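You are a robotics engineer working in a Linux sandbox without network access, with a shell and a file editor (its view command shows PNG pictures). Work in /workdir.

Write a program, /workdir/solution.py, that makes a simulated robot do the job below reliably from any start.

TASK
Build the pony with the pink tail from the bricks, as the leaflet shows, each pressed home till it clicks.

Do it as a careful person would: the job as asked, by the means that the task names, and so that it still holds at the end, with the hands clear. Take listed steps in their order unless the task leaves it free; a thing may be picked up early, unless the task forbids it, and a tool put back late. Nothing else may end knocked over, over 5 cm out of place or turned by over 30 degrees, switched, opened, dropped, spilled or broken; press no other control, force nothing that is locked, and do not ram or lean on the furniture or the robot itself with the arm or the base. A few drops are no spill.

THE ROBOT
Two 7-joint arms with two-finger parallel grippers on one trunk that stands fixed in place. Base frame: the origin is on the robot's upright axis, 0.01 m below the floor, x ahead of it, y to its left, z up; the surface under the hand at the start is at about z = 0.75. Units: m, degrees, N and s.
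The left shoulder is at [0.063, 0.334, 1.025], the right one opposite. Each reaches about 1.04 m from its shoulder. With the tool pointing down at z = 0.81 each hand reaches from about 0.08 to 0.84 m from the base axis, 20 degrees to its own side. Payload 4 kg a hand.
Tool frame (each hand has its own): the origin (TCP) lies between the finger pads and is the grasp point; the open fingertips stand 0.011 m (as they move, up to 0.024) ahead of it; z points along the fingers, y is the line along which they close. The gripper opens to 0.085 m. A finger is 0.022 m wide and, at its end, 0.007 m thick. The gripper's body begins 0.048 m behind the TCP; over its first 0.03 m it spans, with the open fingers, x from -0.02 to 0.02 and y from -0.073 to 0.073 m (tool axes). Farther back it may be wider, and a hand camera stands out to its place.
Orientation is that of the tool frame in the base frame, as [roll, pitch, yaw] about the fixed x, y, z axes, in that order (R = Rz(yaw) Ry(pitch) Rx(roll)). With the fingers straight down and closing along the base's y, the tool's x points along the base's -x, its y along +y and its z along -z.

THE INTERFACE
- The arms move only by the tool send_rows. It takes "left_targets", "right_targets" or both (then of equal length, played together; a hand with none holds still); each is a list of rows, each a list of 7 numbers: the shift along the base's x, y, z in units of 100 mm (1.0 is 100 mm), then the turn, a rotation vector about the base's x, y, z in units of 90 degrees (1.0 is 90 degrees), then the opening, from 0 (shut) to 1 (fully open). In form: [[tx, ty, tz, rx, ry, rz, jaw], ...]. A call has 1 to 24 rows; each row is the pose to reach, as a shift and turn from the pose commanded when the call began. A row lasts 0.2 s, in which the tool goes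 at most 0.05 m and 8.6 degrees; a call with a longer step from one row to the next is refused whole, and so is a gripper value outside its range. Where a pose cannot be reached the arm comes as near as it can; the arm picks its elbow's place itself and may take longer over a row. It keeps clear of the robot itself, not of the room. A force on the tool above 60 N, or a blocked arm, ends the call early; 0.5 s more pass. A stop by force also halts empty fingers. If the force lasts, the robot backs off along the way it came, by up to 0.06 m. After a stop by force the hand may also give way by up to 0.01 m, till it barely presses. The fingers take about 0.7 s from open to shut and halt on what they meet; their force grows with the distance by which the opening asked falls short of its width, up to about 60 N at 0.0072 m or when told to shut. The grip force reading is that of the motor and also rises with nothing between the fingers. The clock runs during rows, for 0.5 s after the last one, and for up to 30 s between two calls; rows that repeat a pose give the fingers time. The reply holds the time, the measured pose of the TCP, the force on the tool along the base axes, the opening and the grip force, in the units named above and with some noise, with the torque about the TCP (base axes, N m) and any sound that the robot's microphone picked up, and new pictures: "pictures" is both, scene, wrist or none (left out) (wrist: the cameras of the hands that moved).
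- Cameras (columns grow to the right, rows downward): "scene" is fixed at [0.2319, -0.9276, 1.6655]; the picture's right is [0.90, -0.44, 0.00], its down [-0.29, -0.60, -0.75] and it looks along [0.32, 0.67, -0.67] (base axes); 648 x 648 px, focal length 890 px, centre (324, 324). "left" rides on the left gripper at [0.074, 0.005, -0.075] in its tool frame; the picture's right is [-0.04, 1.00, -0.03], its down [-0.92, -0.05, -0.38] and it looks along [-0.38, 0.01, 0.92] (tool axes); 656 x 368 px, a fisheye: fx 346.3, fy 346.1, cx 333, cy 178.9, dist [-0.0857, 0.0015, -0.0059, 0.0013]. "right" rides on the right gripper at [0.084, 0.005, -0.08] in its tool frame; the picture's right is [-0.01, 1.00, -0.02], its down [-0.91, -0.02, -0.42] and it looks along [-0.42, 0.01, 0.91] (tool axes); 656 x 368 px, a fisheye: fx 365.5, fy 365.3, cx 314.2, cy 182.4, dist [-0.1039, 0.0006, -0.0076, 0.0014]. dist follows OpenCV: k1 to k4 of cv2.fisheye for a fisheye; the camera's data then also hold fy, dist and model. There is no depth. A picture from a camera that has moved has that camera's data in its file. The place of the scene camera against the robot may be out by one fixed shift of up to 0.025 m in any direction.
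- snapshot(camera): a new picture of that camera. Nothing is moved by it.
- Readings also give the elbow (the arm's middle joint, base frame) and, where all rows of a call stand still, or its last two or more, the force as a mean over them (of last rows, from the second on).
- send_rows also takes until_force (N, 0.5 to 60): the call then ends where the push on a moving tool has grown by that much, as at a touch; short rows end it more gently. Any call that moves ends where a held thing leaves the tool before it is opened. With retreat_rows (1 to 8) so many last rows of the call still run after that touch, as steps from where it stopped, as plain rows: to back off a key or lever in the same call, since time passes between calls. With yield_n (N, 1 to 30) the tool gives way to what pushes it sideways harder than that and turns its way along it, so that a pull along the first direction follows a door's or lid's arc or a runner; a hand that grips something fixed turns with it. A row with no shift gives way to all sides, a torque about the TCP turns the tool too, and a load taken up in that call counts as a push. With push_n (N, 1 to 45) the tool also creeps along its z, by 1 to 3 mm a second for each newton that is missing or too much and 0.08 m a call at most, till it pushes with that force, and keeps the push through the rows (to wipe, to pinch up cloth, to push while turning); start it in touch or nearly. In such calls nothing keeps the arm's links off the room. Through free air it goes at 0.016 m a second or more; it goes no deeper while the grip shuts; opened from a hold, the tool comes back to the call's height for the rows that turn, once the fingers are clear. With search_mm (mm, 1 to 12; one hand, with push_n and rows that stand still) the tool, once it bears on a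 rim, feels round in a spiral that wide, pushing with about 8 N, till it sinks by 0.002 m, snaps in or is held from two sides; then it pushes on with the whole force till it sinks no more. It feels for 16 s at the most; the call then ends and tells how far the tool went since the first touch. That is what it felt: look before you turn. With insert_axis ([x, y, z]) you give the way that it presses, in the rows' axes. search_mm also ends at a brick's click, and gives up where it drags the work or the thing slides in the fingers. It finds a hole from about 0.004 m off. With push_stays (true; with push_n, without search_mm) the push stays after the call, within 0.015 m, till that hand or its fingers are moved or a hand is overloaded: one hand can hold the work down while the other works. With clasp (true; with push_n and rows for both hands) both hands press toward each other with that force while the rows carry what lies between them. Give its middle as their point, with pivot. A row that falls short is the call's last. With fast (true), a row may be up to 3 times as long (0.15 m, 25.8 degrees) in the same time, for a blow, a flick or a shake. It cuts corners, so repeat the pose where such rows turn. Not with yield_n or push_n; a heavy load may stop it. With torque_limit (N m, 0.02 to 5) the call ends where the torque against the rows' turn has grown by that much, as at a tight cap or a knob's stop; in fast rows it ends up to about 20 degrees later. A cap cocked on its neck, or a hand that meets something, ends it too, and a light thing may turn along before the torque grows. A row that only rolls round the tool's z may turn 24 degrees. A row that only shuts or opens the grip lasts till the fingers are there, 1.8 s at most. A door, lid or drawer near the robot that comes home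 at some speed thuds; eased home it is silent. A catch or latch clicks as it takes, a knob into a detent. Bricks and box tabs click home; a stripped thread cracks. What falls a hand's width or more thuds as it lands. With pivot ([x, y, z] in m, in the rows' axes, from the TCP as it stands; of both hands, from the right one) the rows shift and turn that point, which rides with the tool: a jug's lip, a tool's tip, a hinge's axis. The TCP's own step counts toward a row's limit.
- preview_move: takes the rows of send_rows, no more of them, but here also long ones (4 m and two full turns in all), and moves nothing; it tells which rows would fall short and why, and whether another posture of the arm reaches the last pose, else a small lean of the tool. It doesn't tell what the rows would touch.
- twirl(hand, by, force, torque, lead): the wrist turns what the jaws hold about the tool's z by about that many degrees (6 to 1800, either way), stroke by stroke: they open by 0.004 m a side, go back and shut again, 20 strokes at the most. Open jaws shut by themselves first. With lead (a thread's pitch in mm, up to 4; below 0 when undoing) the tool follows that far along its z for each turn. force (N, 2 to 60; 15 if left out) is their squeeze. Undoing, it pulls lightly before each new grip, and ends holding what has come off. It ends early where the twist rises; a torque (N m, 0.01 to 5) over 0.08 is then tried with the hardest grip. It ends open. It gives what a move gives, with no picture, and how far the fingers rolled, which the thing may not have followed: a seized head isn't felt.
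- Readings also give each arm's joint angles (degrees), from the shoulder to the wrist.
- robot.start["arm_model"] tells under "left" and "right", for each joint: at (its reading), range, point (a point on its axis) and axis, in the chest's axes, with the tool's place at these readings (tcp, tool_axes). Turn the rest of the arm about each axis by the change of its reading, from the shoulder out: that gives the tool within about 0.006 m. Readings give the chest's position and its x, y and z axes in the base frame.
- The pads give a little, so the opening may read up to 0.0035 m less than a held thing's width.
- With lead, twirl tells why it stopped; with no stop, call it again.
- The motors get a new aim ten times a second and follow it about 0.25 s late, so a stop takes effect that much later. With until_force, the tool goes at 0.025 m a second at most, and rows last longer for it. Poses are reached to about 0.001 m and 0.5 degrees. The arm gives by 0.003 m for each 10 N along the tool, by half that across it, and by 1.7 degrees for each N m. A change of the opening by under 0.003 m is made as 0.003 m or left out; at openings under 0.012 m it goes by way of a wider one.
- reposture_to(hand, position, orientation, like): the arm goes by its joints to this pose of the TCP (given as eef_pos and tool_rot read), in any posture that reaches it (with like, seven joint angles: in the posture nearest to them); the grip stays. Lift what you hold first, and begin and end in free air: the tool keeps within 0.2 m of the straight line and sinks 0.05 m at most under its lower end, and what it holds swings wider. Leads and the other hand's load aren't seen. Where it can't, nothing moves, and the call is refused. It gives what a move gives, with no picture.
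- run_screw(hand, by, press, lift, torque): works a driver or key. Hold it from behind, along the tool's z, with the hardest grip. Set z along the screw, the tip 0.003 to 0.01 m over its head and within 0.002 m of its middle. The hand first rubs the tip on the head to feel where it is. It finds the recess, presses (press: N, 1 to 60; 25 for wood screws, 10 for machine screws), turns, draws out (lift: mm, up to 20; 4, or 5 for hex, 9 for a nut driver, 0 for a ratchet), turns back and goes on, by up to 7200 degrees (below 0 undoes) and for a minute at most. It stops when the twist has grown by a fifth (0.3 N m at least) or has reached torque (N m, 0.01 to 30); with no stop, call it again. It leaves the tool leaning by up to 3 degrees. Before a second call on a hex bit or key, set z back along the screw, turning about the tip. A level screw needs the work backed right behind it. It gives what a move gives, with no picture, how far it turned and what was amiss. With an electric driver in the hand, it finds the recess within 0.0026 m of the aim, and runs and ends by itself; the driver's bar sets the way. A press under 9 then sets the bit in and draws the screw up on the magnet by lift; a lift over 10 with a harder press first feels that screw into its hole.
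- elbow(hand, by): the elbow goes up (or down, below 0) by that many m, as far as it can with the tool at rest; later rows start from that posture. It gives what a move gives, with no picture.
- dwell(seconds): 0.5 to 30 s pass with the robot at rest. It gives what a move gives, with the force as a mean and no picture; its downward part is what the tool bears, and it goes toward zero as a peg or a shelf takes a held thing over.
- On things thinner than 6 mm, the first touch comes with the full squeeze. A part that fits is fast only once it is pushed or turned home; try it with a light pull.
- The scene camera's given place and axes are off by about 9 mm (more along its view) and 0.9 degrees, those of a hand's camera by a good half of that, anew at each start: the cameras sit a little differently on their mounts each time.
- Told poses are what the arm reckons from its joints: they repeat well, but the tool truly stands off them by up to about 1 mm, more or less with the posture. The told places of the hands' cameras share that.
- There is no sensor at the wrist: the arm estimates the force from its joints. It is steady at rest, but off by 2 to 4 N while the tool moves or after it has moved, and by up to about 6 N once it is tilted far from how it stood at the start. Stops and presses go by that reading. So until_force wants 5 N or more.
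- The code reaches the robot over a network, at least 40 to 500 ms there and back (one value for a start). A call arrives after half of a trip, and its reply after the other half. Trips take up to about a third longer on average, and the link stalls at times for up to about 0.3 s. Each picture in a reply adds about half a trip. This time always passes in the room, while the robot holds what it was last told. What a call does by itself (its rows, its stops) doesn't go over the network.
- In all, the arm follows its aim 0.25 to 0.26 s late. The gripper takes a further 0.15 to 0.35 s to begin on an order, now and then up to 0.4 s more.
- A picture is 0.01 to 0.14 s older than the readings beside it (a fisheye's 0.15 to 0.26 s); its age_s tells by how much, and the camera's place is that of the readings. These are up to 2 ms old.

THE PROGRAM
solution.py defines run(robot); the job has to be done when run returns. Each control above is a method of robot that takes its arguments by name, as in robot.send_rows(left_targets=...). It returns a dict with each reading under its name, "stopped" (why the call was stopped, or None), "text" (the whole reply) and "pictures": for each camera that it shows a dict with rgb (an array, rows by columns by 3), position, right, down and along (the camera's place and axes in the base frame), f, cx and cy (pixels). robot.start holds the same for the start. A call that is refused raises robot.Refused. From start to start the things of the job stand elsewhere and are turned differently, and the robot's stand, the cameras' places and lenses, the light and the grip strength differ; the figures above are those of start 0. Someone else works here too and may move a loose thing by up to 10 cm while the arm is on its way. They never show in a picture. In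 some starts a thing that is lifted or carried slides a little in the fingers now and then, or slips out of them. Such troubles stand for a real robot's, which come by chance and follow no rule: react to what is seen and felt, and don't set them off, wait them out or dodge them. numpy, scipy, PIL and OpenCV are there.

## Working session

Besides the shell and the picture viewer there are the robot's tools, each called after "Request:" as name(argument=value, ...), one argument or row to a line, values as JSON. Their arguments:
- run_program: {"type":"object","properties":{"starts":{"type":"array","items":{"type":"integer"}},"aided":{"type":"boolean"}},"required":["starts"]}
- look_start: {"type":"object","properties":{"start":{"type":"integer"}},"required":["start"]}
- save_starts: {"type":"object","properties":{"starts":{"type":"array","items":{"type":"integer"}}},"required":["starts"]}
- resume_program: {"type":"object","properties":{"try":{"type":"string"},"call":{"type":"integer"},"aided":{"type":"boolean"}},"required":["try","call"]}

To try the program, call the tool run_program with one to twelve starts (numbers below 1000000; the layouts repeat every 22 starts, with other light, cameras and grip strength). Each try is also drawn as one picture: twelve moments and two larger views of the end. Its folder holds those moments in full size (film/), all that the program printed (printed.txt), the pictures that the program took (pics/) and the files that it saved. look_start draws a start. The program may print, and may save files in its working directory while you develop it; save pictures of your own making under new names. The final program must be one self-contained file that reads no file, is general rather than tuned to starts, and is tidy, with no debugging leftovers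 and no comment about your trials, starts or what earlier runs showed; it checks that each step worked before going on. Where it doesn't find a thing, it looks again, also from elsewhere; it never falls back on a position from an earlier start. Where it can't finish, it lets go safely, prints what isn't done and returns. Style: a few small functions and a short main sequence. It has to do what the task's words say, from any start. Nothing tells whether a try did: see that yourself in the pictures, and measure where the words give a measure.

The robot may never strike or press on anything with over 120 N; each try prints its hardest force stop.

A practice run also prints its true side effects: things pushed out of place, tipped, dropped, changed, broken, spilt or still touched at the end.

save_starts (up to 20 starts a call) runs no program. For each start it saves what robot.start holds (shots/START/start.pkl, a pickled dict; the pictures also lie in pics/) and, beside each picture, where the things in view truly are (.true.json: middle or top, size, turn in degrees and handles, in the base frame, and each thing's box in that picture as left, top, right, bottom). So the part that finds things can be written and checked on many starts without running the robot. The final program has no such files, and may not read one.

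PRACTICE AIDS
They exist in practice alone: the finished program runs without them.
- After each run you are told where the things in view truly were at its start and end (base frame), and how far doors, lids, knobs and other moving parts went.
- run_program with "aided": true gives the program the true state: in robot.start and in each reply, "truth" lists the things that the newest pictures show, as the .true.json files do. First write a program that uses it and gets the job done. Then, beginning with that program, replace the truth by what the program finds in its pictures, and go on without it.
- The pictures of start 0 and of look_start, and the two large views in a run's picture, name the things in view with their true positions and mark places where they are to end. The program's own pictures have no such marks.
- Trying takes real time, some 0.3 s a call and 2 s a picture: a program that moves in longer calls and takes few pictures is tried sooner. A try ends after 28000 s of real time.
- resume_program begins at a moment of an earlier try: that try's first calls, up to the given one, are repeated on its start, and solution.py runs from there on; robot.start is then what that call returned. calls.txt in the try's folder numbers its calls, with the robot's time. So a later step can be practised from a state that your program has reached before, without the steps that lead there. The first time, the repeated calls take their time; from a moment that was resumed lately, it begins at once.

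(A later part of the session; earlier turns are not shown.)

View /workdir/v/a.png

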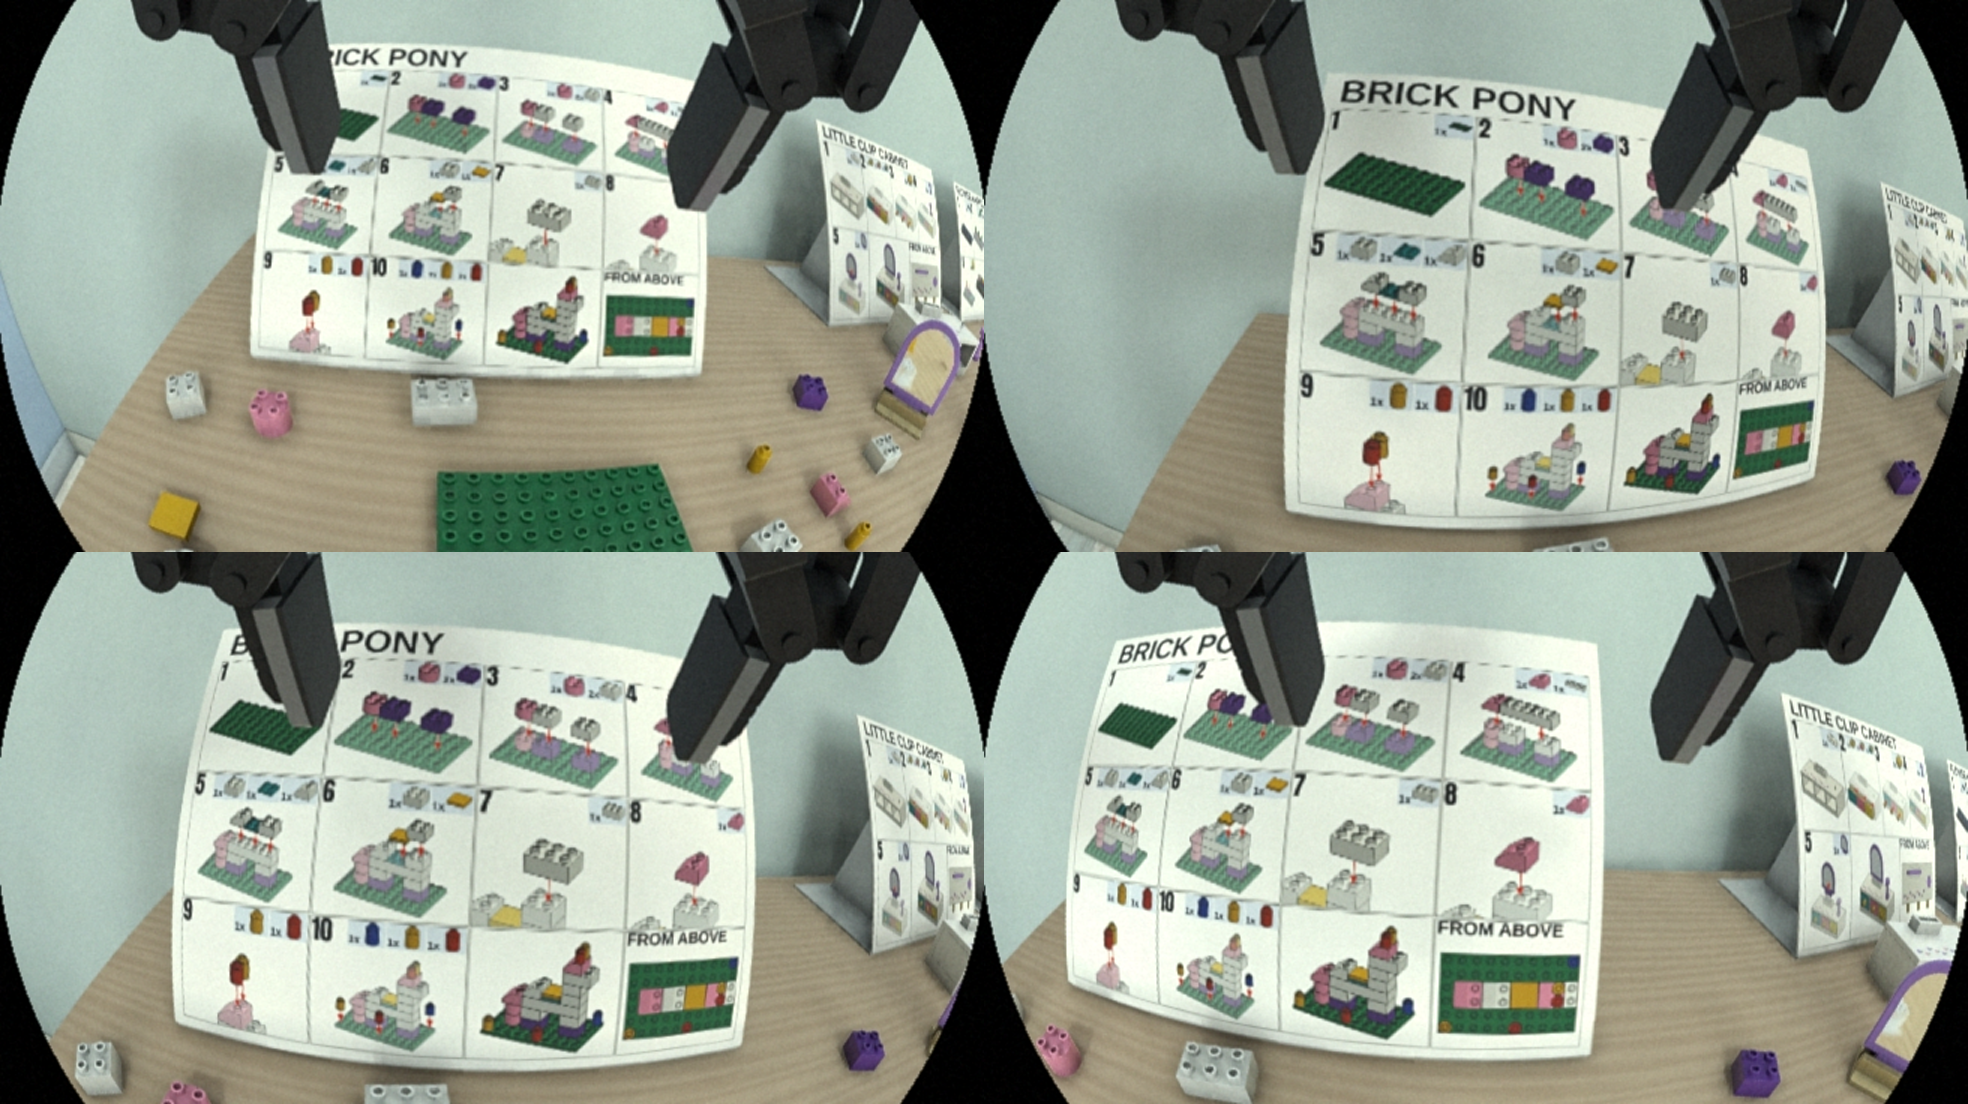

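View /workdir/v/b.png

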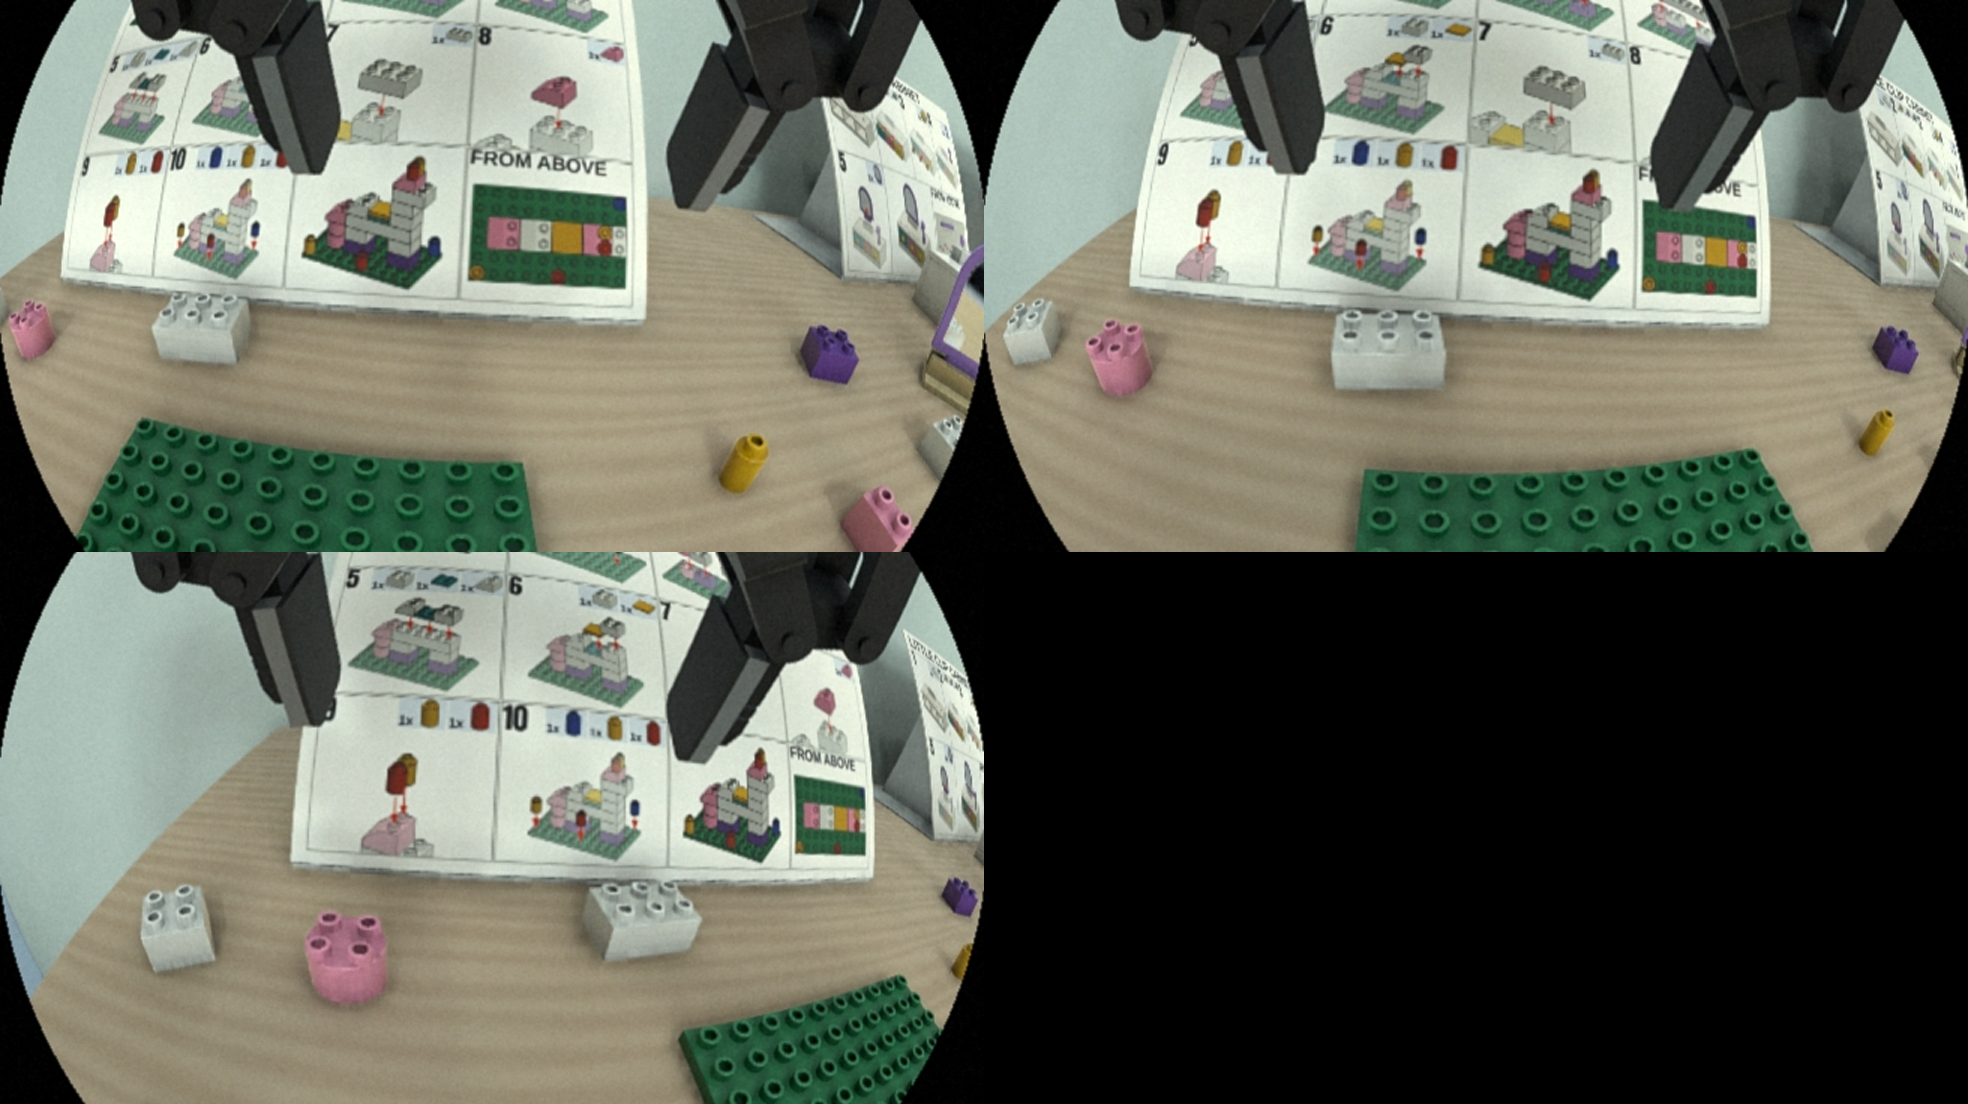

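```bash
cd /workdir && cat > dev/leaf0.py <<'EOF'
import pickle,numpy as np,cv2
# rectify leaflets with SIFT against start 16
def im(s): return cv2.imread(f'shots/{s}/pics/000_scene.png')
from scipy.optimize import least_squares
c=pickle.load(open('shots/16/start.pkl','rb'))['pictures']['scene']
big=cv2.resize(im(16)[0:230,240:600],None,fx=4,fy=4,interpolation=cv2.INTER_CUBIC)
cv2.imwrite('v/a.png',big)
src=np.float32([[263,-4],[570,27],[523,204],[259,177]])
W,H=840,594
Hm=cv2.getPerspectiveTransform(src,np.float32([[0,0],[W,0],[W,H],[0,H]]))
ref=cv2.warpPerspective(im(16),Hm,(W,H),flags=cv2.INTER_CUBIC)
sift=cv2.SIFT_create()
k0,d0=sift.detectAndCompute(ref,None)
out=[];full=[]
for s in range(40):
    I=cv2.resize(im(s),None,fx=2,fy=2,interpolation=cv2.INTER_CUBIC)
    Ht=np.eye(3); J=I
    for it in range(2):
        k,d=sift.detectAndCompute(J,None)
        if d is None or len(d)<5: break
        m=[a for a,b in cv2.BFMatcher().knnMatch(d,d0,k=2) if a.distance<0.8*b.distance]
        if len(m)<6: break
        Hh,inl=cv2.findHomography(np.float32([k[a.queryIdx].pt for a in m]),np.float32([k0[a.trainIdx].pt for a in m]),cv2.RANSAC,4)
        Ht=Hh@Ht
        J=cv2.warpPerspective(I,Ht,(W,H),flags=cv2.INTER_CUBIC)
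    J=np.clip(J.astype(float)*230/np.maximum(1,np.percentile(J[400:].reshape(-1,3),80,axis=0)),0,255).astype(np.uint8)
    o=J[410:,410:].copy(); cv2.putText(o,str(s),(5,25),0,0.8,(0,0,255),2)
    out.append(o)
for g in range(2):
    cv2.imwrite(f'v/leaf{g}.png',np.vstack([np.hstack(out[g*20+i*4:g*20+i*4+4]) for i in range(5)]))
EOF
python3 dev/leaf0.py
```

```text
(no output)
```

View /workdir/v/leaf0.png

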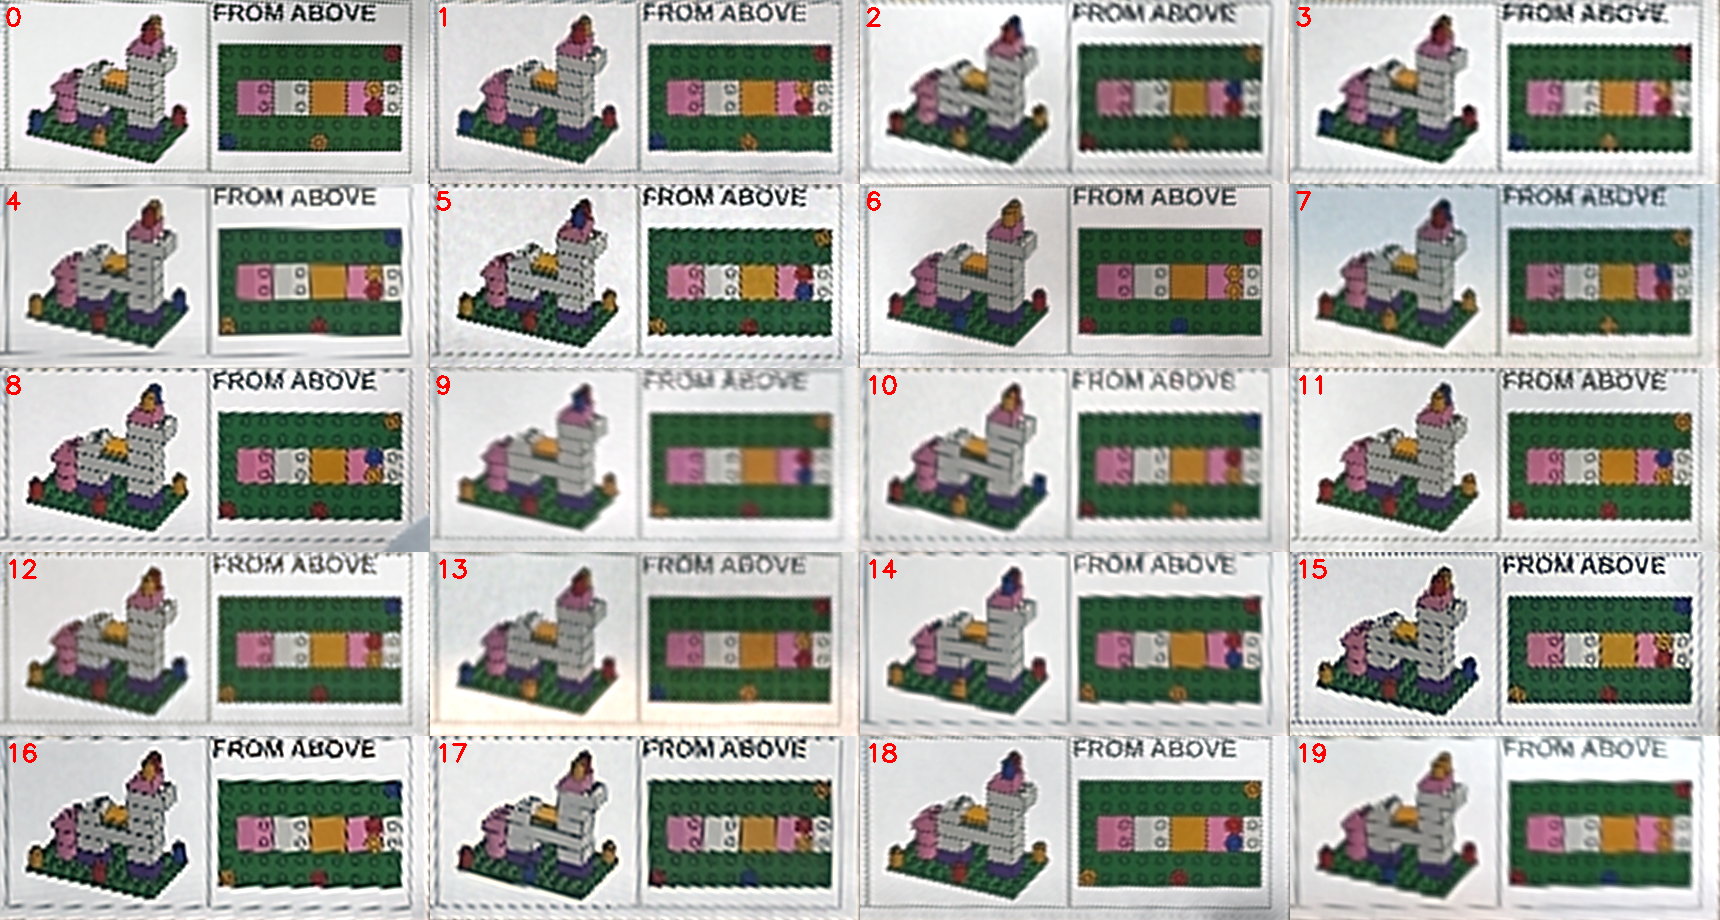

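View /workdir/v/leaf1.png

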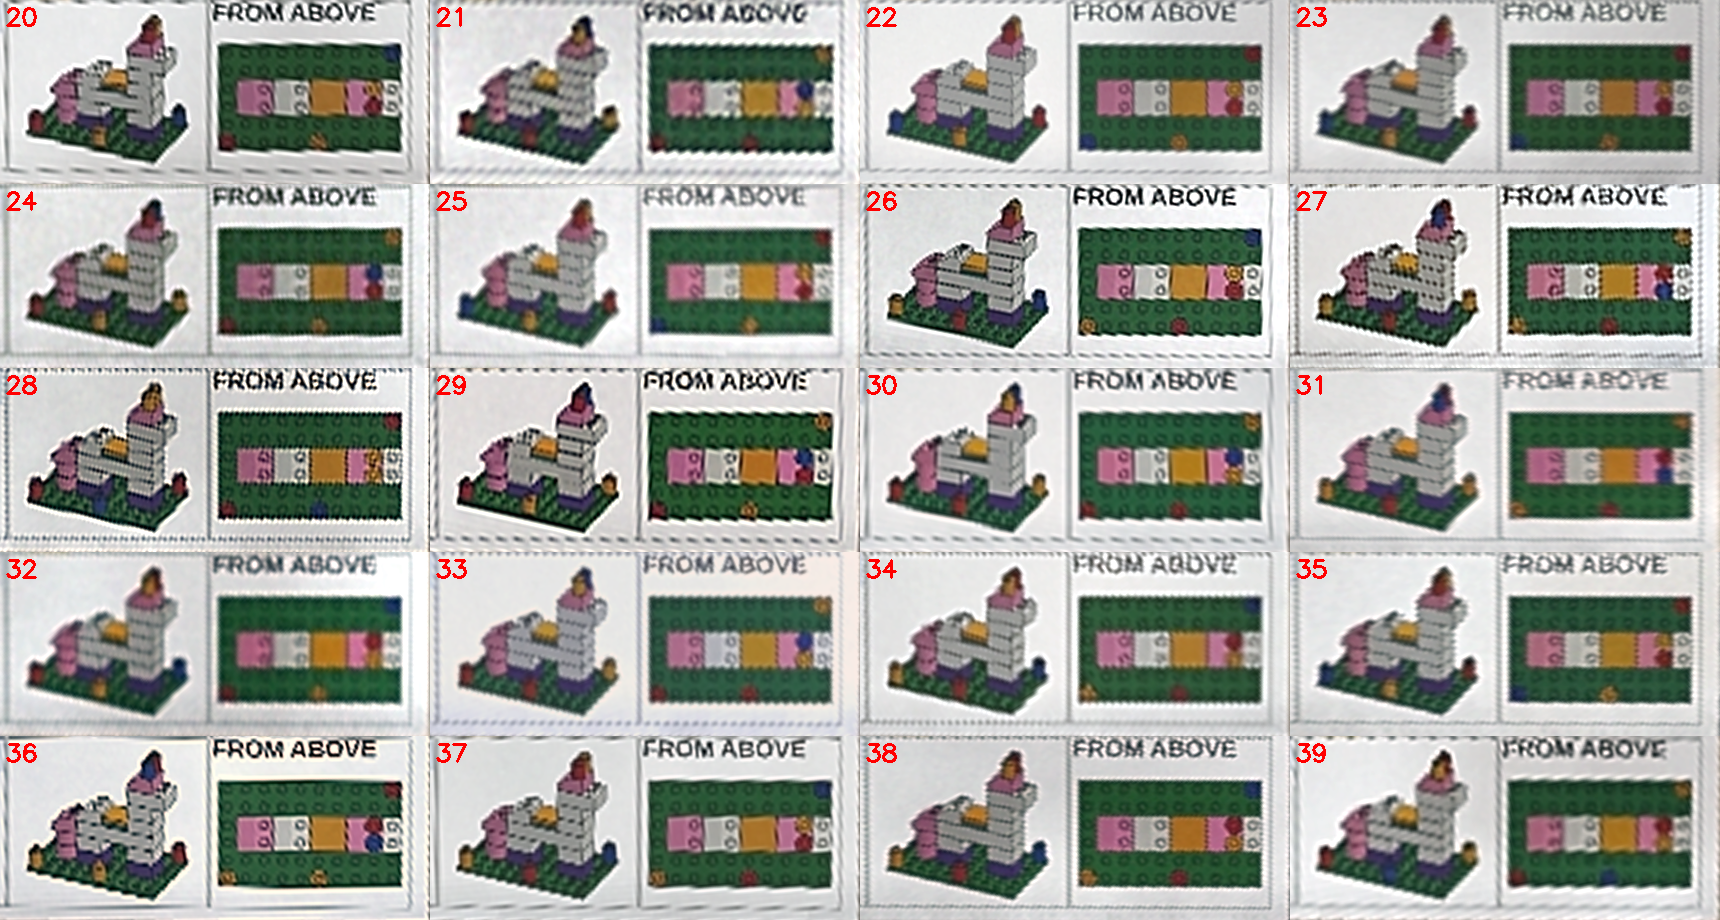

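```bash
cd /workdir && cat > dev/base.py <<'EOF'
import numpy as np, cv2, pickle, time
from scipy.spatial.transform import Rotation as Rot

def Rz(d): return Rot.from_euler('z', d, degrees=True).as_matrix()
def Ry(d): return Rot.from_euler('y', d, degrees=True).as_matrix()
def Rx(d): return Rot.from_euler('x', d, degrees=True).as_matrix()
def tool(az, tilt): return Rz(az)@Ry(-tilt)@np.diag([1.,-1,-1])

class Arm:
    def __init__(s, robot, name):
        s.robot, s.name = robot, name
        s.side = 1 if name=='left' else -1
        s.take(robot.start); s.jaw = min(1, s.width/0.085)
    def take(s, r):
        s.r = r
        s.p = np.array(r[s.name+'_eef_pos']); s.R = Rot.from_euler('xyz', r[s.name+'_tool_rot'], degrees=True).as_matrix()
        s.width = r[s.name+'_grip_width']; s.F = np.array(r[s.name+'_contact_force'])
        return r
    def az(s,R):
        a=np.degrees(np.arctan2(R[0,1],-R[1,1]))
        return (a+45*s.side+180)%360-180-45*s.side
    def send(s, rows, **kw):
        return s.take(s.robot.send_rows(**{s.name+'_targets': [[float(v) for v in r] for r in rows]}, **kw))
    def move(s, p=None, R=None, jaw=None, step=0.04, hold=0, **kw):
        p = s.p if p is None else np.array(p); R = s.R if R is None else R
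        if jaw is not None: s.jaw = jaw
        while True:
            d = p-s.p; da = s.az(R)-s.az(s.R)
            w = Rot.from_matrix(Rz(-da)@R@s.R.T).as_rotvec(degrees=True)
            n = max(1, int(np.ceil(max(np.linalg.norm(d)/step, np.hypot(np.linalg.norm(w),da)/8))))
            rows = [[*(d*10*i/n), *((Rot.from_euler('z',da*i/n,degrees=True)*Rot.from_rotvec(w*i/n,degrees=True)).as_rotvec(degrees=True)/90), s.jaw] for i in range(1, min(n,21)+1)]
            if n<=21: return s.send(rows+rows[-1:]*hold, **kw)
            s.send(rows)
    def snap(s):
        r = s.send([[0,0,0,0,0,0,s.jaw]], pictures='wrist')
        p = dict(r['pictures'][s.name]); p.update(tcp=s.p.copy(), R=s.R.copy(), hand=s.name, truth=r.get('truth'), width=s.width)
        return p
    def show(s,tag,p=None,R=None):
        r=s.r
        extra={k:v for k,v in r.items() if not k.startswith(('left','right','chest')) and k not in('text','pictures','truth')}
        print(tag,s.name,s.p,'err',None if p is None else np.round((s.p-p)*1000,1),None if R is None else np.round(Rot.from_matrix(s.R@R.T).as_rotvec(degrees=True),2),'F',s.F,'M',r[s.name+'_moment'],'w',s.width,r[s.name+'_grasp_force'],extra)
EOF
cat dev/base.py > solution.py; cat >> solution.py <<'EOF'
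def run(robot):
    L, Rr = Arm(robot,'left'), Arm(robot,'right')
    T=robot.start['truth']
    T=T['things'] if isinstance(T,dict) else T
    b=[t for t in T if 'base' in t['name']][0]; c=np.array(b['centre'])
    pics=[]
    for a in (L,Rr):
        a.move([0.45,0.36*a.side,1.02])
        a.move([0.50,0.36*a.side,1.0],tool(0,22)); a.show('park'); print(a.r[a.name+'_joint angles'])
    for a in (L,Rr):
        for x,y in [(0.55,0.3),(0.72,0.27),(0.72,0.06),(0.55,0.06)]:
            p,R=np.array([x,y*a.side,0.95]),tool(0,22)
            a.move(p,R); a.show('survey',p,R); pics.append(a.snap()); pics[-1]['tag']='survey'; a.show('  after',p,R)
        for az,t,d in [(-90,35,0.19),(-45,50,0.2),(0,20,0.17),(25,45,0.22)]:
            R=tool(az*a.side,t); p=c-R@(np.array([0.08,0,-0.078])+d*np.array([-0.35,0,0.937]))
            a.move(p,R); a.show('cal',p,R); print(a.r[a.name+'_joint angles'],a.r[a.name+'_elbow'])
            a.move(p,R); a.show('  again',p,R)
            a.move(p,R); a.show('  again',p,R)
            pics.append(a.snap()); pics[-1]['tag']='cal'; a.show('  after',p,R)
        a.move([0.50,0.36*a.side,1.0],tool(0,22))
    pickle.dump((pics,T),open('pics.pkl','wb'))
    for p in pics:
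        C=np.array([p['right'],p['down'],p['along']]).T
        print(np.round(p['R'].T@(p['position']-p['tcp'])*1000,2),np.round(Rot.from_matrix(p['R'].T@C).as_rotvec(degrees=True),2))
EOF
```

```text
(no output)
```

Request:
run_program(
  starts=[4],
  aided=true,
)

```text
start 4: the program ran to its end; ended at 88 s after 56 calls; force stops 0; side effects: none; picture: runs/004_start4/film.png
truly, at the start (base frame, m): green base plate middle [0.719, 0.037, 0.743], turned -85.0 degrees; purple two-by-two brick middle [0.549, 0.284, 0.75], turned 97.0 degrees; purple two-by-two brick middle [0.845, -0.238, 0.75], turned 71.0 degrees; pink round brick middle [0.786, 0.25, 0.75], turned 92.0 degrees; white two-by-two brick middle [0.742, -0.285, 0.75], turned -87.0 degrees; white two-by-two brick middle [0.677, -0.104, 0.75], turned -71.0 degrees; pink round brick middle [0.559, -0.23, 0.75], turned 76.0 degrees; white two-by-six brick middle [0.556, 0.062, 0.75], turned 72.0 degrees; pink two-by-two sloped brick middle [0.714, -0.191, 0.75], turned -82.0 degrees; white two-by-two sloped brick middle [0.633, 0.251, 0.75], turned -62.0 degrees; teal two-by-two building plate middle [0.631, 0.098, 0.743], turned 109.0 degrees; white two-by-two brick middle [0.784, 0.334, 0.75], turned 124.0 degrees; yellow two-by-two building tile middle [0.674, 0.289, 0.741], turned -86.0 degrees; white two-by-two brick middle [0.629, -0.32, 0.75], turned 104.0 degrees; white two-by-three brick middle [0.827, 0.123, 0.75], turned -79.0 degrees; pink two-by-two sloped brick middle [0.615, -0.06, 0.75], turned -60.0 degrees
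truly, at the end (base frame, m): green base plate middle [0.719, 0.037, 0.743], turned -85.0 degrees; purple two-by-two brick middle [0.549, 0.284, 0.75], turned 97.0 degrees; purple two-by-two brick middle [0.845, -0.238, 0.75], turned 71.0 degrees; pink round brick middle [0.786, 0.25, 0.75], turned 92.0 degrees; white two-by-two brick middle [0.742, -0.285, 0.75], turned -87.0 degrees; white two-by-two brick middle [0.677, -0.104, 0.75], turned -71.0 degrees; pink round brick middle [0.559, -0.23, 0.75], turned 76.0 degrees; white two-by-six brick middle [0.556, 0.062, 0.75], turned 72.0 degrees; pink two-by-two sloped brick middle [0.714, -0.191, 0.75], turned -82.0 degrees; white two-by-two sloped brick middle [0.633, 0.251, 0.75], turned -62.0 degrees; teal two-by-two building plate middle [0.631, 0.098, 0.743], turned 109.0 degrees; white two-by-two brick middle [0.784, 0.334, 0.75], turned 124.0 degrees; yellow two-by-two building tile middle [0.674, 0.289, 0.741], turned -86.0 degrees; white two-by-two brick middle [0.629, -0.32, 0.75], turned 104.0 degrees; white two-by-three brick middle [0.827, 0.123, 0.75], turned -79.0 degrees; pink two-by-two sloped brick middle [0.615, -0.06, 0.75], turned -60.0 degrees
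 right [ 0.6542 -0.0261  0.8057] err [-1.   0.7  0. ] [ 0.05 -0.23 -0.35] F [ 2.1 -0.8  0.5] M [0.1, 0.12, 0.32] w 0.0852 0.0 {'stopped': None, 'clock': 74.2}
  after right [ 0.6546 -0.0265  0.8054] err [-0.6  0.3 -0.3] [ 0.05 -0.23 -0.25] F [2.5 0.3 1.1] M [-0.05, 0.19, 0.3] w 0.0852 0.1 {'stopped': None, 'clock': 75.0}
cal right [0.6719 0.0372 0.812 ] err [-0.   0.2 -0.4] [ 0.19  0.4  -0.03] F [ 0.2 -2.  -0.9] M [0.23, -0.1, 0.11] w 0.0852 0.1 {'stopped': None, 'clock': 77.2}
[45.7, 57.6, 22.7, 63.1, -10.9, 45.4, -29.4] [0.313, -0.0792, 1.248]
  again right [0.672  0.0368 0.813 ] err [ 0.1 -0.2  0.6] [-0.28 -0.2  -0.  ] F [-0.3 -0.6 -0.7] M [0.03, -0.23, 0.13] w 0.0852 0.1 {'stopped': None, 'clock': 78.0}
  again right [0.6718 0.0369 0.8126] err [-0.1 -0.1  0.2] [ 0.19 -0.1  -0.03] F [ 1.4  0.9 -0.4] M [-0.21, 0.05, 0.11] w 0.0852 0.1 {'stopped': None, 'clock': 78.9}
  after right [0.6717 0.0374 0.8122] err [-0.2  0.4 -0.2] [ 0.19 -0.1  -0.03] F [ 1.6 -0.5 -0.6] M [-0.09, 0.1, 0.21] w 0.0852 0.0 {'stopped': None, 'clock': 79.8}
cal right [0.636  0.0756 0.8331] err [ 1.  -0.6  1.6] [ 0.19  0.24 -0.13] F [1.  0.3 1.5] M [0.14, 0.08, 0.12] w 0.0852 0.0 {'stopped': None, 'clock': 81.5}
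[74.6, 69.0, 53.3, 65.3, -6.6, 46.3, -75.0] [0.1721, 0.048, 1.1711]
  again right [0.6344 0.0766 0.8299] err [-0.6  0.4 -1.6] [-0.56  0.14  0.43] F [ 0.3 -1.8 -1.1] M [0.23, -0.22, 0.46] w 0.0852 0.2 {'stopped': None, 'clock': 82.3}
  again right [0.6347 0.0763 0.8316] err [-0.3  0.1  0.1] [ 0.   -0.33 -0.06] F [-0.3 -1.4 -0.6] M [0.15, -0.17, 0.4] w 0.0852 0.1 {'stopped': None, 'clock': 83.2}
  after right [0.6347 0.0764 0.8316] err [-0.3  0.2  0.1] [ 0.04 -0.24 -0.06] F [-0.3 -1.4 -0.5] M [0.15, -0.16, 0.4] w 0.0852 0.1 {'stopped': None, 'clock': 84.0}
[ 81.51   2.76 -77.34] [-21.06 -25.53  82.99]
[ 81.14   2.57 -77.18] [-21.13 -25.54  82.96]
[ 81.44   2.62 -77.26] [-21.01 -25.52  82.98]
[ 81.41   2.43 -77.31] [-21.06 -25.52  82.97]
[ 81.28   2.46 -77.38] [-21.15 -25.52  82.93]
[ 81.41   2.81 -77.4 ] [-21.08 -25.49  82.99]
[ 81.48   2.6  -77.28] [-21.08 -25.48  82.95]
[ 81.58   2.42 -77.25] [-21.08 -25.48  82.98]
[ 80.66  -5.26 -73.96] [-22.25 -20.45  86.35]
[ 80.49  -5.18 -73.73] [-22.33 -20.42  86.26]
[ 80.37  -5.17 -73.99] [-22.3  -20.41  86.29]
[ 80.58  -5.18 -74.15] [-22.25 -20.46  86.24]
[ 80.14  -5.23 -74.1 ] [-22.26 -20.34  86.27]
[ 80.69  -4.96 -74.07] [-22.27 -20.39  86.34]
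[ 80.67  -5.05 -74.07] [-22.28 -20.42  86.29]
[ 80.56  -5.26 -74.26] [-22.27 -20.41  86.34]
```

```bash
cd /workdir; d=$(ls -d runs/*start4 | tail -1); head -42 $d/printed.txt | cut -c1-170; cat > dev/mont.py <<'EOF'
import cv2,numpy as np
def mont(ims,cols,name,scale=1):
    ims=[cv2.resize(i,None,fx=scale,fy=scale,interpolation=cv2.INTER_CUBIC if scale>1 else cv2.INTER_AREA) if scale!=1 else i for i in ims]
    h=max(i.shape[0] for i in ims); w=max(i.shape[1] for i in ims)
    rows=(len(ims)+cols-1)//cols
    M=np.zeros((rows*h,cols*w,3),np.uint8)
    for k,i in enumerate(ims):
        if i.ndim==2: i=np.dstack([i]*3)
        M[k//cols*h:k//cols*h+i.shape[0],k%cols*w:k%cols*w+i.shape[1]]=i
    cv2.imwrite(name,M[...,::-1])
EOF
python3 -c "
import pickle,sys; sys.path.insert(0,'dev')
from mont import *
P,T=pickle.load(open('$d/pics.pkl','rb'))
mont([p['rgb'] for p in P[:12]],3,'v/a.png')
"
```

```text
park left [0.4997 0.36   0.9998] err None None F [-0.8 -1.   2.6] M [0.26, 0.01, 0.06] w 0.0852 0.0 {'stopped': None, 'clock': 8.6}
[-15.1, 7.4, -10.7, 112.6, -0.8, 37.9, 5.0]
park right [ 0.5004 -0.3596  1.0006] err None None F [ 0.4 -1.2 -0.7] M [0.12, -0.11, 0.14] w 0.0852 0.0 {'stopped': None, 'clock': 17.9}
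[-17.8, 7.7, -13.8, 112.0, 0.1, 38.6, 4.0]
survey left [0.5503 0.2997 0.95  ] err [ 0.3 -0.3  0. ] [ 0.37  0.5  -0.25] F [-2.3 -1.8  2.9] M [0.36, 0.0, 0.06] w 0.0852 0.1 {'stopped': None, 'clock': 19.3}
  after left [0.5498 0.3    0.95  ] err [-0.2  0.   0. ] [ 0.28  0.4  -0.29] F [-2.1 -2.7  2.1] M [0.5, 0.03, 0.08] w 0.0852 0.1 {'stopped': None, 'clock': 20.1}
survey left [0.721  0.2695 0.9496] err [ 1.  -0.5 -0.4] [-0.09 -0.    0.26] F [-0.1 -1.9  2.8] M [0.42, 0.22, -0.11] w 0.0852 0.0 {'stopped': None, 'clock': 21.9}
  after left [0.7199 0.2703 0.9499] err [-0.1  0.3 -0.1] [-0.09 -0.3   0.26] F [-1.  -1.4  2.7] M [0.48, 0.1, -0.09] w 0.0852 0.2 {'stopped': None, 'clock': 22.7}
survey left [0.7204 0.0592 0.9496] err [ 0.4 -0.8 -0.4] [-0.09  0.3  -0.14] F [-0.6 -0.4  2.9] M [0.24, 0.34, -0.18] w 0.0852 0.1 {'stopped': None, 'clock': 24.8}
  after left [0.7196 0.0597 0.95  ] err [-0.4 -0.3  0. ] [ 0.   0.3 -0.1] F [-0.8 -0.9  2.7] M [0.28, 0.41, -0.16] w 0.0852 0.1 {'stopped': None, 'clock': 25.6}
survey left [0.5511 0.0591 0.9502] err [ 1.1 -0.9  0.2] [-0.09  0.1  -0.04] F [-0.9 -0.2  2.3] M [0.13, 0.29, -0.06] w 0.0852 0.0 {'stopped': None, 'clock': 28.1}
  after left [0.5512 0.0591 0.9502] err [ 1.2 -0.9  0.2] [-0.09  0.1  -0.04] F [-0.9 -0.2  2.4] M [0.14, 0.3, -0.05] w 0.0852 0.1 {'stopped': None, 'clock': 28.9}
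cal left [0.719  0.1055 0.817 ] err [ 0.   0.1 -0.2] [-0.5  -0.08  0.16] F [-1.4  0.   2. ] M [0.34, -0.23, -0.17] w 0.0852 0.0 {'stopped': None, 'clock': 32.2}
[-14.1, 75.3, -58.5, 51.1, 23.1, 62.2, 73.6] [0.4511, 0.4369, 1.1371]
  again left [0.7179 0.1062 0.8174] err [-1.1  0.8  0.2] [0.5 0.  0.1] F [-1.2  1.6  2.3] M [0.15, -0.23, -0.18] w 0.0852 0.0 {'stopped': None, 'clock': 33.8}
  again left [0.7191 0.1053 0.8165] err [ 0.1 -0.1 -0.7] [-0.1 -0.   0.1] F [-0.7  0.   0.5] M [0.25, -0.26, -0.13] w 0.0852 0.1 {'stopped': None, 'clock': 34.7}
  after left [0.7191 0.1053 0.8168] err [ 0.1 -0.1 -0.4] [-0.   -0.08  0.06] F [-0.6  0.1  0.4] M [0.24, -0.26, -0.11] w 0.0852 0.1 {'stopped': None, 'clock': 35.5}
cal left [0.655  0.1004 0.806 ] err [-0.2 -0.4  0.3] [-0.3  -0.12 -0.45] F [-1.7  0.9  3.4] M [0.16, -0.01, -0.07] w 0.0852 0.2 {'stopped': None, 'clock': 37.8}
[-17.6, 58.3, -39.2, 108.5, 14.8, -16.7, 35.3] [0.3968, 0.4441, 1.249]
  again left [0.6555 0.1011 0.8056] err [ 0.3  0.3 -0.1] [ 0.25 -0.11  0.01] F [-0.9 -1.1  2.7] M [0.3, 0.26, -0.03] w 0.0852 0.0 {'stopped': None, 'clock': 38.7}
  again left [0.6556 0.1008 0.8058] err [ 0.4 -0.   0.1] [-0.19 -0.1   0.02] F [-1.5 -0.6  3.1] M [0.3, 0.31, 0.03] w 0.0852 0.2 {'stopped': None, 'clock': 39.5}
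  after left [0.6555 0.101  0.8056] err [ 0.3  0.2 -0.1] [-0.19 -0.1   0.02] F [-1.6 -0.1  3.3] M [0.35, 0.21, 0.0] w 0.0852 0.1 {'stopped': None, 'clock': 40.4}
cal left [0.6723 0.0362 0.8126] err [ 0.4 -0.8  0.2] [0.09 0.1  0.23] F [-0.8  0.5  1.9] M [0.12, 0.11, -0.06] w 0.0852 0.1 {'stopped': None, 'clock': 42.7}
[44.8, 53.9, 29.3, 74.5, -21.2, 39.3, -15.9] [0.307, 0.0931, 1.2701]
  again left [0.6708 0.0373 0.8123] err [-1.1  0.3 -0.1] [0.09 0.1  0.23] F [-0.6 -0.3  1.5] M [0.21, 0.15, -0.08] w 0.0852 0.1 {'stopped': None, 'clock': 43.5}
  again left [0.6725 0.037  0.8126] err [0.6 0.  0.2] [ 0.   0.1 -0.3] F [-1.9 -1.5  1.3] M [0.33, 0.04, -0.13] w 0.0852 0.0 {'stopped': None, 'clock': 44.4}
  after left [0.6723 0.037  0.8122] err [ 0.4  0.  -0.2] [ 0.09  0.1  -0.27] F [-1.9 -1.5  1.5] M [0.34, 0.03, -0.13] w 0.0852 0.0 {'stopped': None, 'clock': 45.2}
cal left [ 0.6351 -0.0022  0.8322] err [ 0.1 -0.   0.7] [-0.04 -0.24 -0.24] F [-1.4 -2.6  3.2] M [0.26, 0.45, 0.15] w 0.0852 0.1 {'stopped': None, 'clock': 47.1}
[78.1, 68.4, 62.1, 81.6, -21.1, 34.6, -60.0] [0.15, -0.0529, 1.1739]
  again left [ 0.6354 -0.002   0.8306] err [ 0.4  0.2 -0.9] [-0.15  0.15  0.23] F [-2.  -1.5  2.1] M [0.2, 0.28, -0.04] w 0.0852 0.1 {'stopped': None, 'clock': 48.0}
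  again left [ 0.6348 -0.0026  0.8317] err [-0.2 -0.4  0.2] [-0.15  0.15  0.13] F [-1.4 -1.5  2.8] M [0.29, 0.37, -0.03] w 0.0852 0.1 {'stopped': None, 'clock': 48.9}
  after left [ 0.6348 -0.0026  0.8317] err [-0.2 -0.4  0.2] [-0.15  0.15  0.13] F [-1.5 -1.5  2.9] M [0.29, 0.35, -0.02] w 0.0852 0.1 {'stopped': None, 'clock': 49.7}
survey right [ 0.5499 -0.3005  0.9494] err [-0.1 -0.5 -0.6] [-0.28  0.2   0.09] F [ 1.3 -0.1 -1.4] M [-0.02, 0.07, 0.03] w 0.0852 0.0 {'stopped': None, 'clock': 54.8}
  after right [ 0.5499 -0.3005  0.9493] err [-0.1 -0.5 -0.7] [-0.28  0.2   0.19] F [ 1.3  0.  -1.4] M [-0.02, 0.07, 0.03] w 0.0852 0.1 {'stopped': None, 'clock': 56.4}
survey right [ 0.72   -0.2698  0.9497] err [ 0.   0.2 -0.3] [-0.28  0.3   0.09] F [ 0.6 -0.2 -2.2] M [-0.05, -0.14, 0.11] w 0.0852 0.1 {'stopped': None, 'clock': 58.1}
  after right [ 0.7194 -0.2699  0.9499] err [-0.6  0.1 -0.1] [-0.19 -0.    0.13] F [ 0.5 -0.3 -1.7] M [-0.04, -0.08, 0.15] w 0.0852 0.0 {'stopped': None, 'clock': 59.0}
survey right [ 0.7195 -0.0595  0.9499] err [-0.5  0.5 -0.1] [-0.19 -0.   -0.07] F [-0.4 -0.3 -1.4] M [-0.02, -0.2, 0.07] w 0.0852 0.1 {'stopped': None, 'clock': 61.0}
  after right [ 0.7202 -0.0598  0.9505] err [0.2 0.2 0.5] [-0.09  0.   -0.04] F [ 0.  -0.6 -0.8] M [0.01, -0.12, 0.06] w 0.0852 0.0 {'stopped': None, 'clock': 61.9}
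survey right [ 0.5499 -0.0598  0.9501] err [-0.1  0.2  0.1] [ 0.09 -0.3  -0.06] F [ 0.9 -1.   0.3] M [0.15, 0.21, 0.1] w 0.0852 0.0 {'stopped': None, 'clock': 63.8}
  after right [ 0.5503 -0.0599  0.9497] err [ 0.3  0.1 -0.3] [-0.  -0.2 -0.1] F [ 1.3 -0.9  0.1] M [0.12, 0.25, 0.06] w 0.0852 0.1 {'stopped': None, 'clock': 64.6}
cal right [ 0.7185 -0.0312  0.8173] err [-0.5  0.2  0.1] [0.2  0.49 0.25] F [0.5 0.9 1. ] M [-0.13, 0.05, 0.06] w 0.0852 0.0 {'stopped': None, 'clock': 67.8}
[-6.2, 76.9, -60.0, 46.3, 26.0, 62.4, 68.1] [0.465, -0.383, 1.1259]
```

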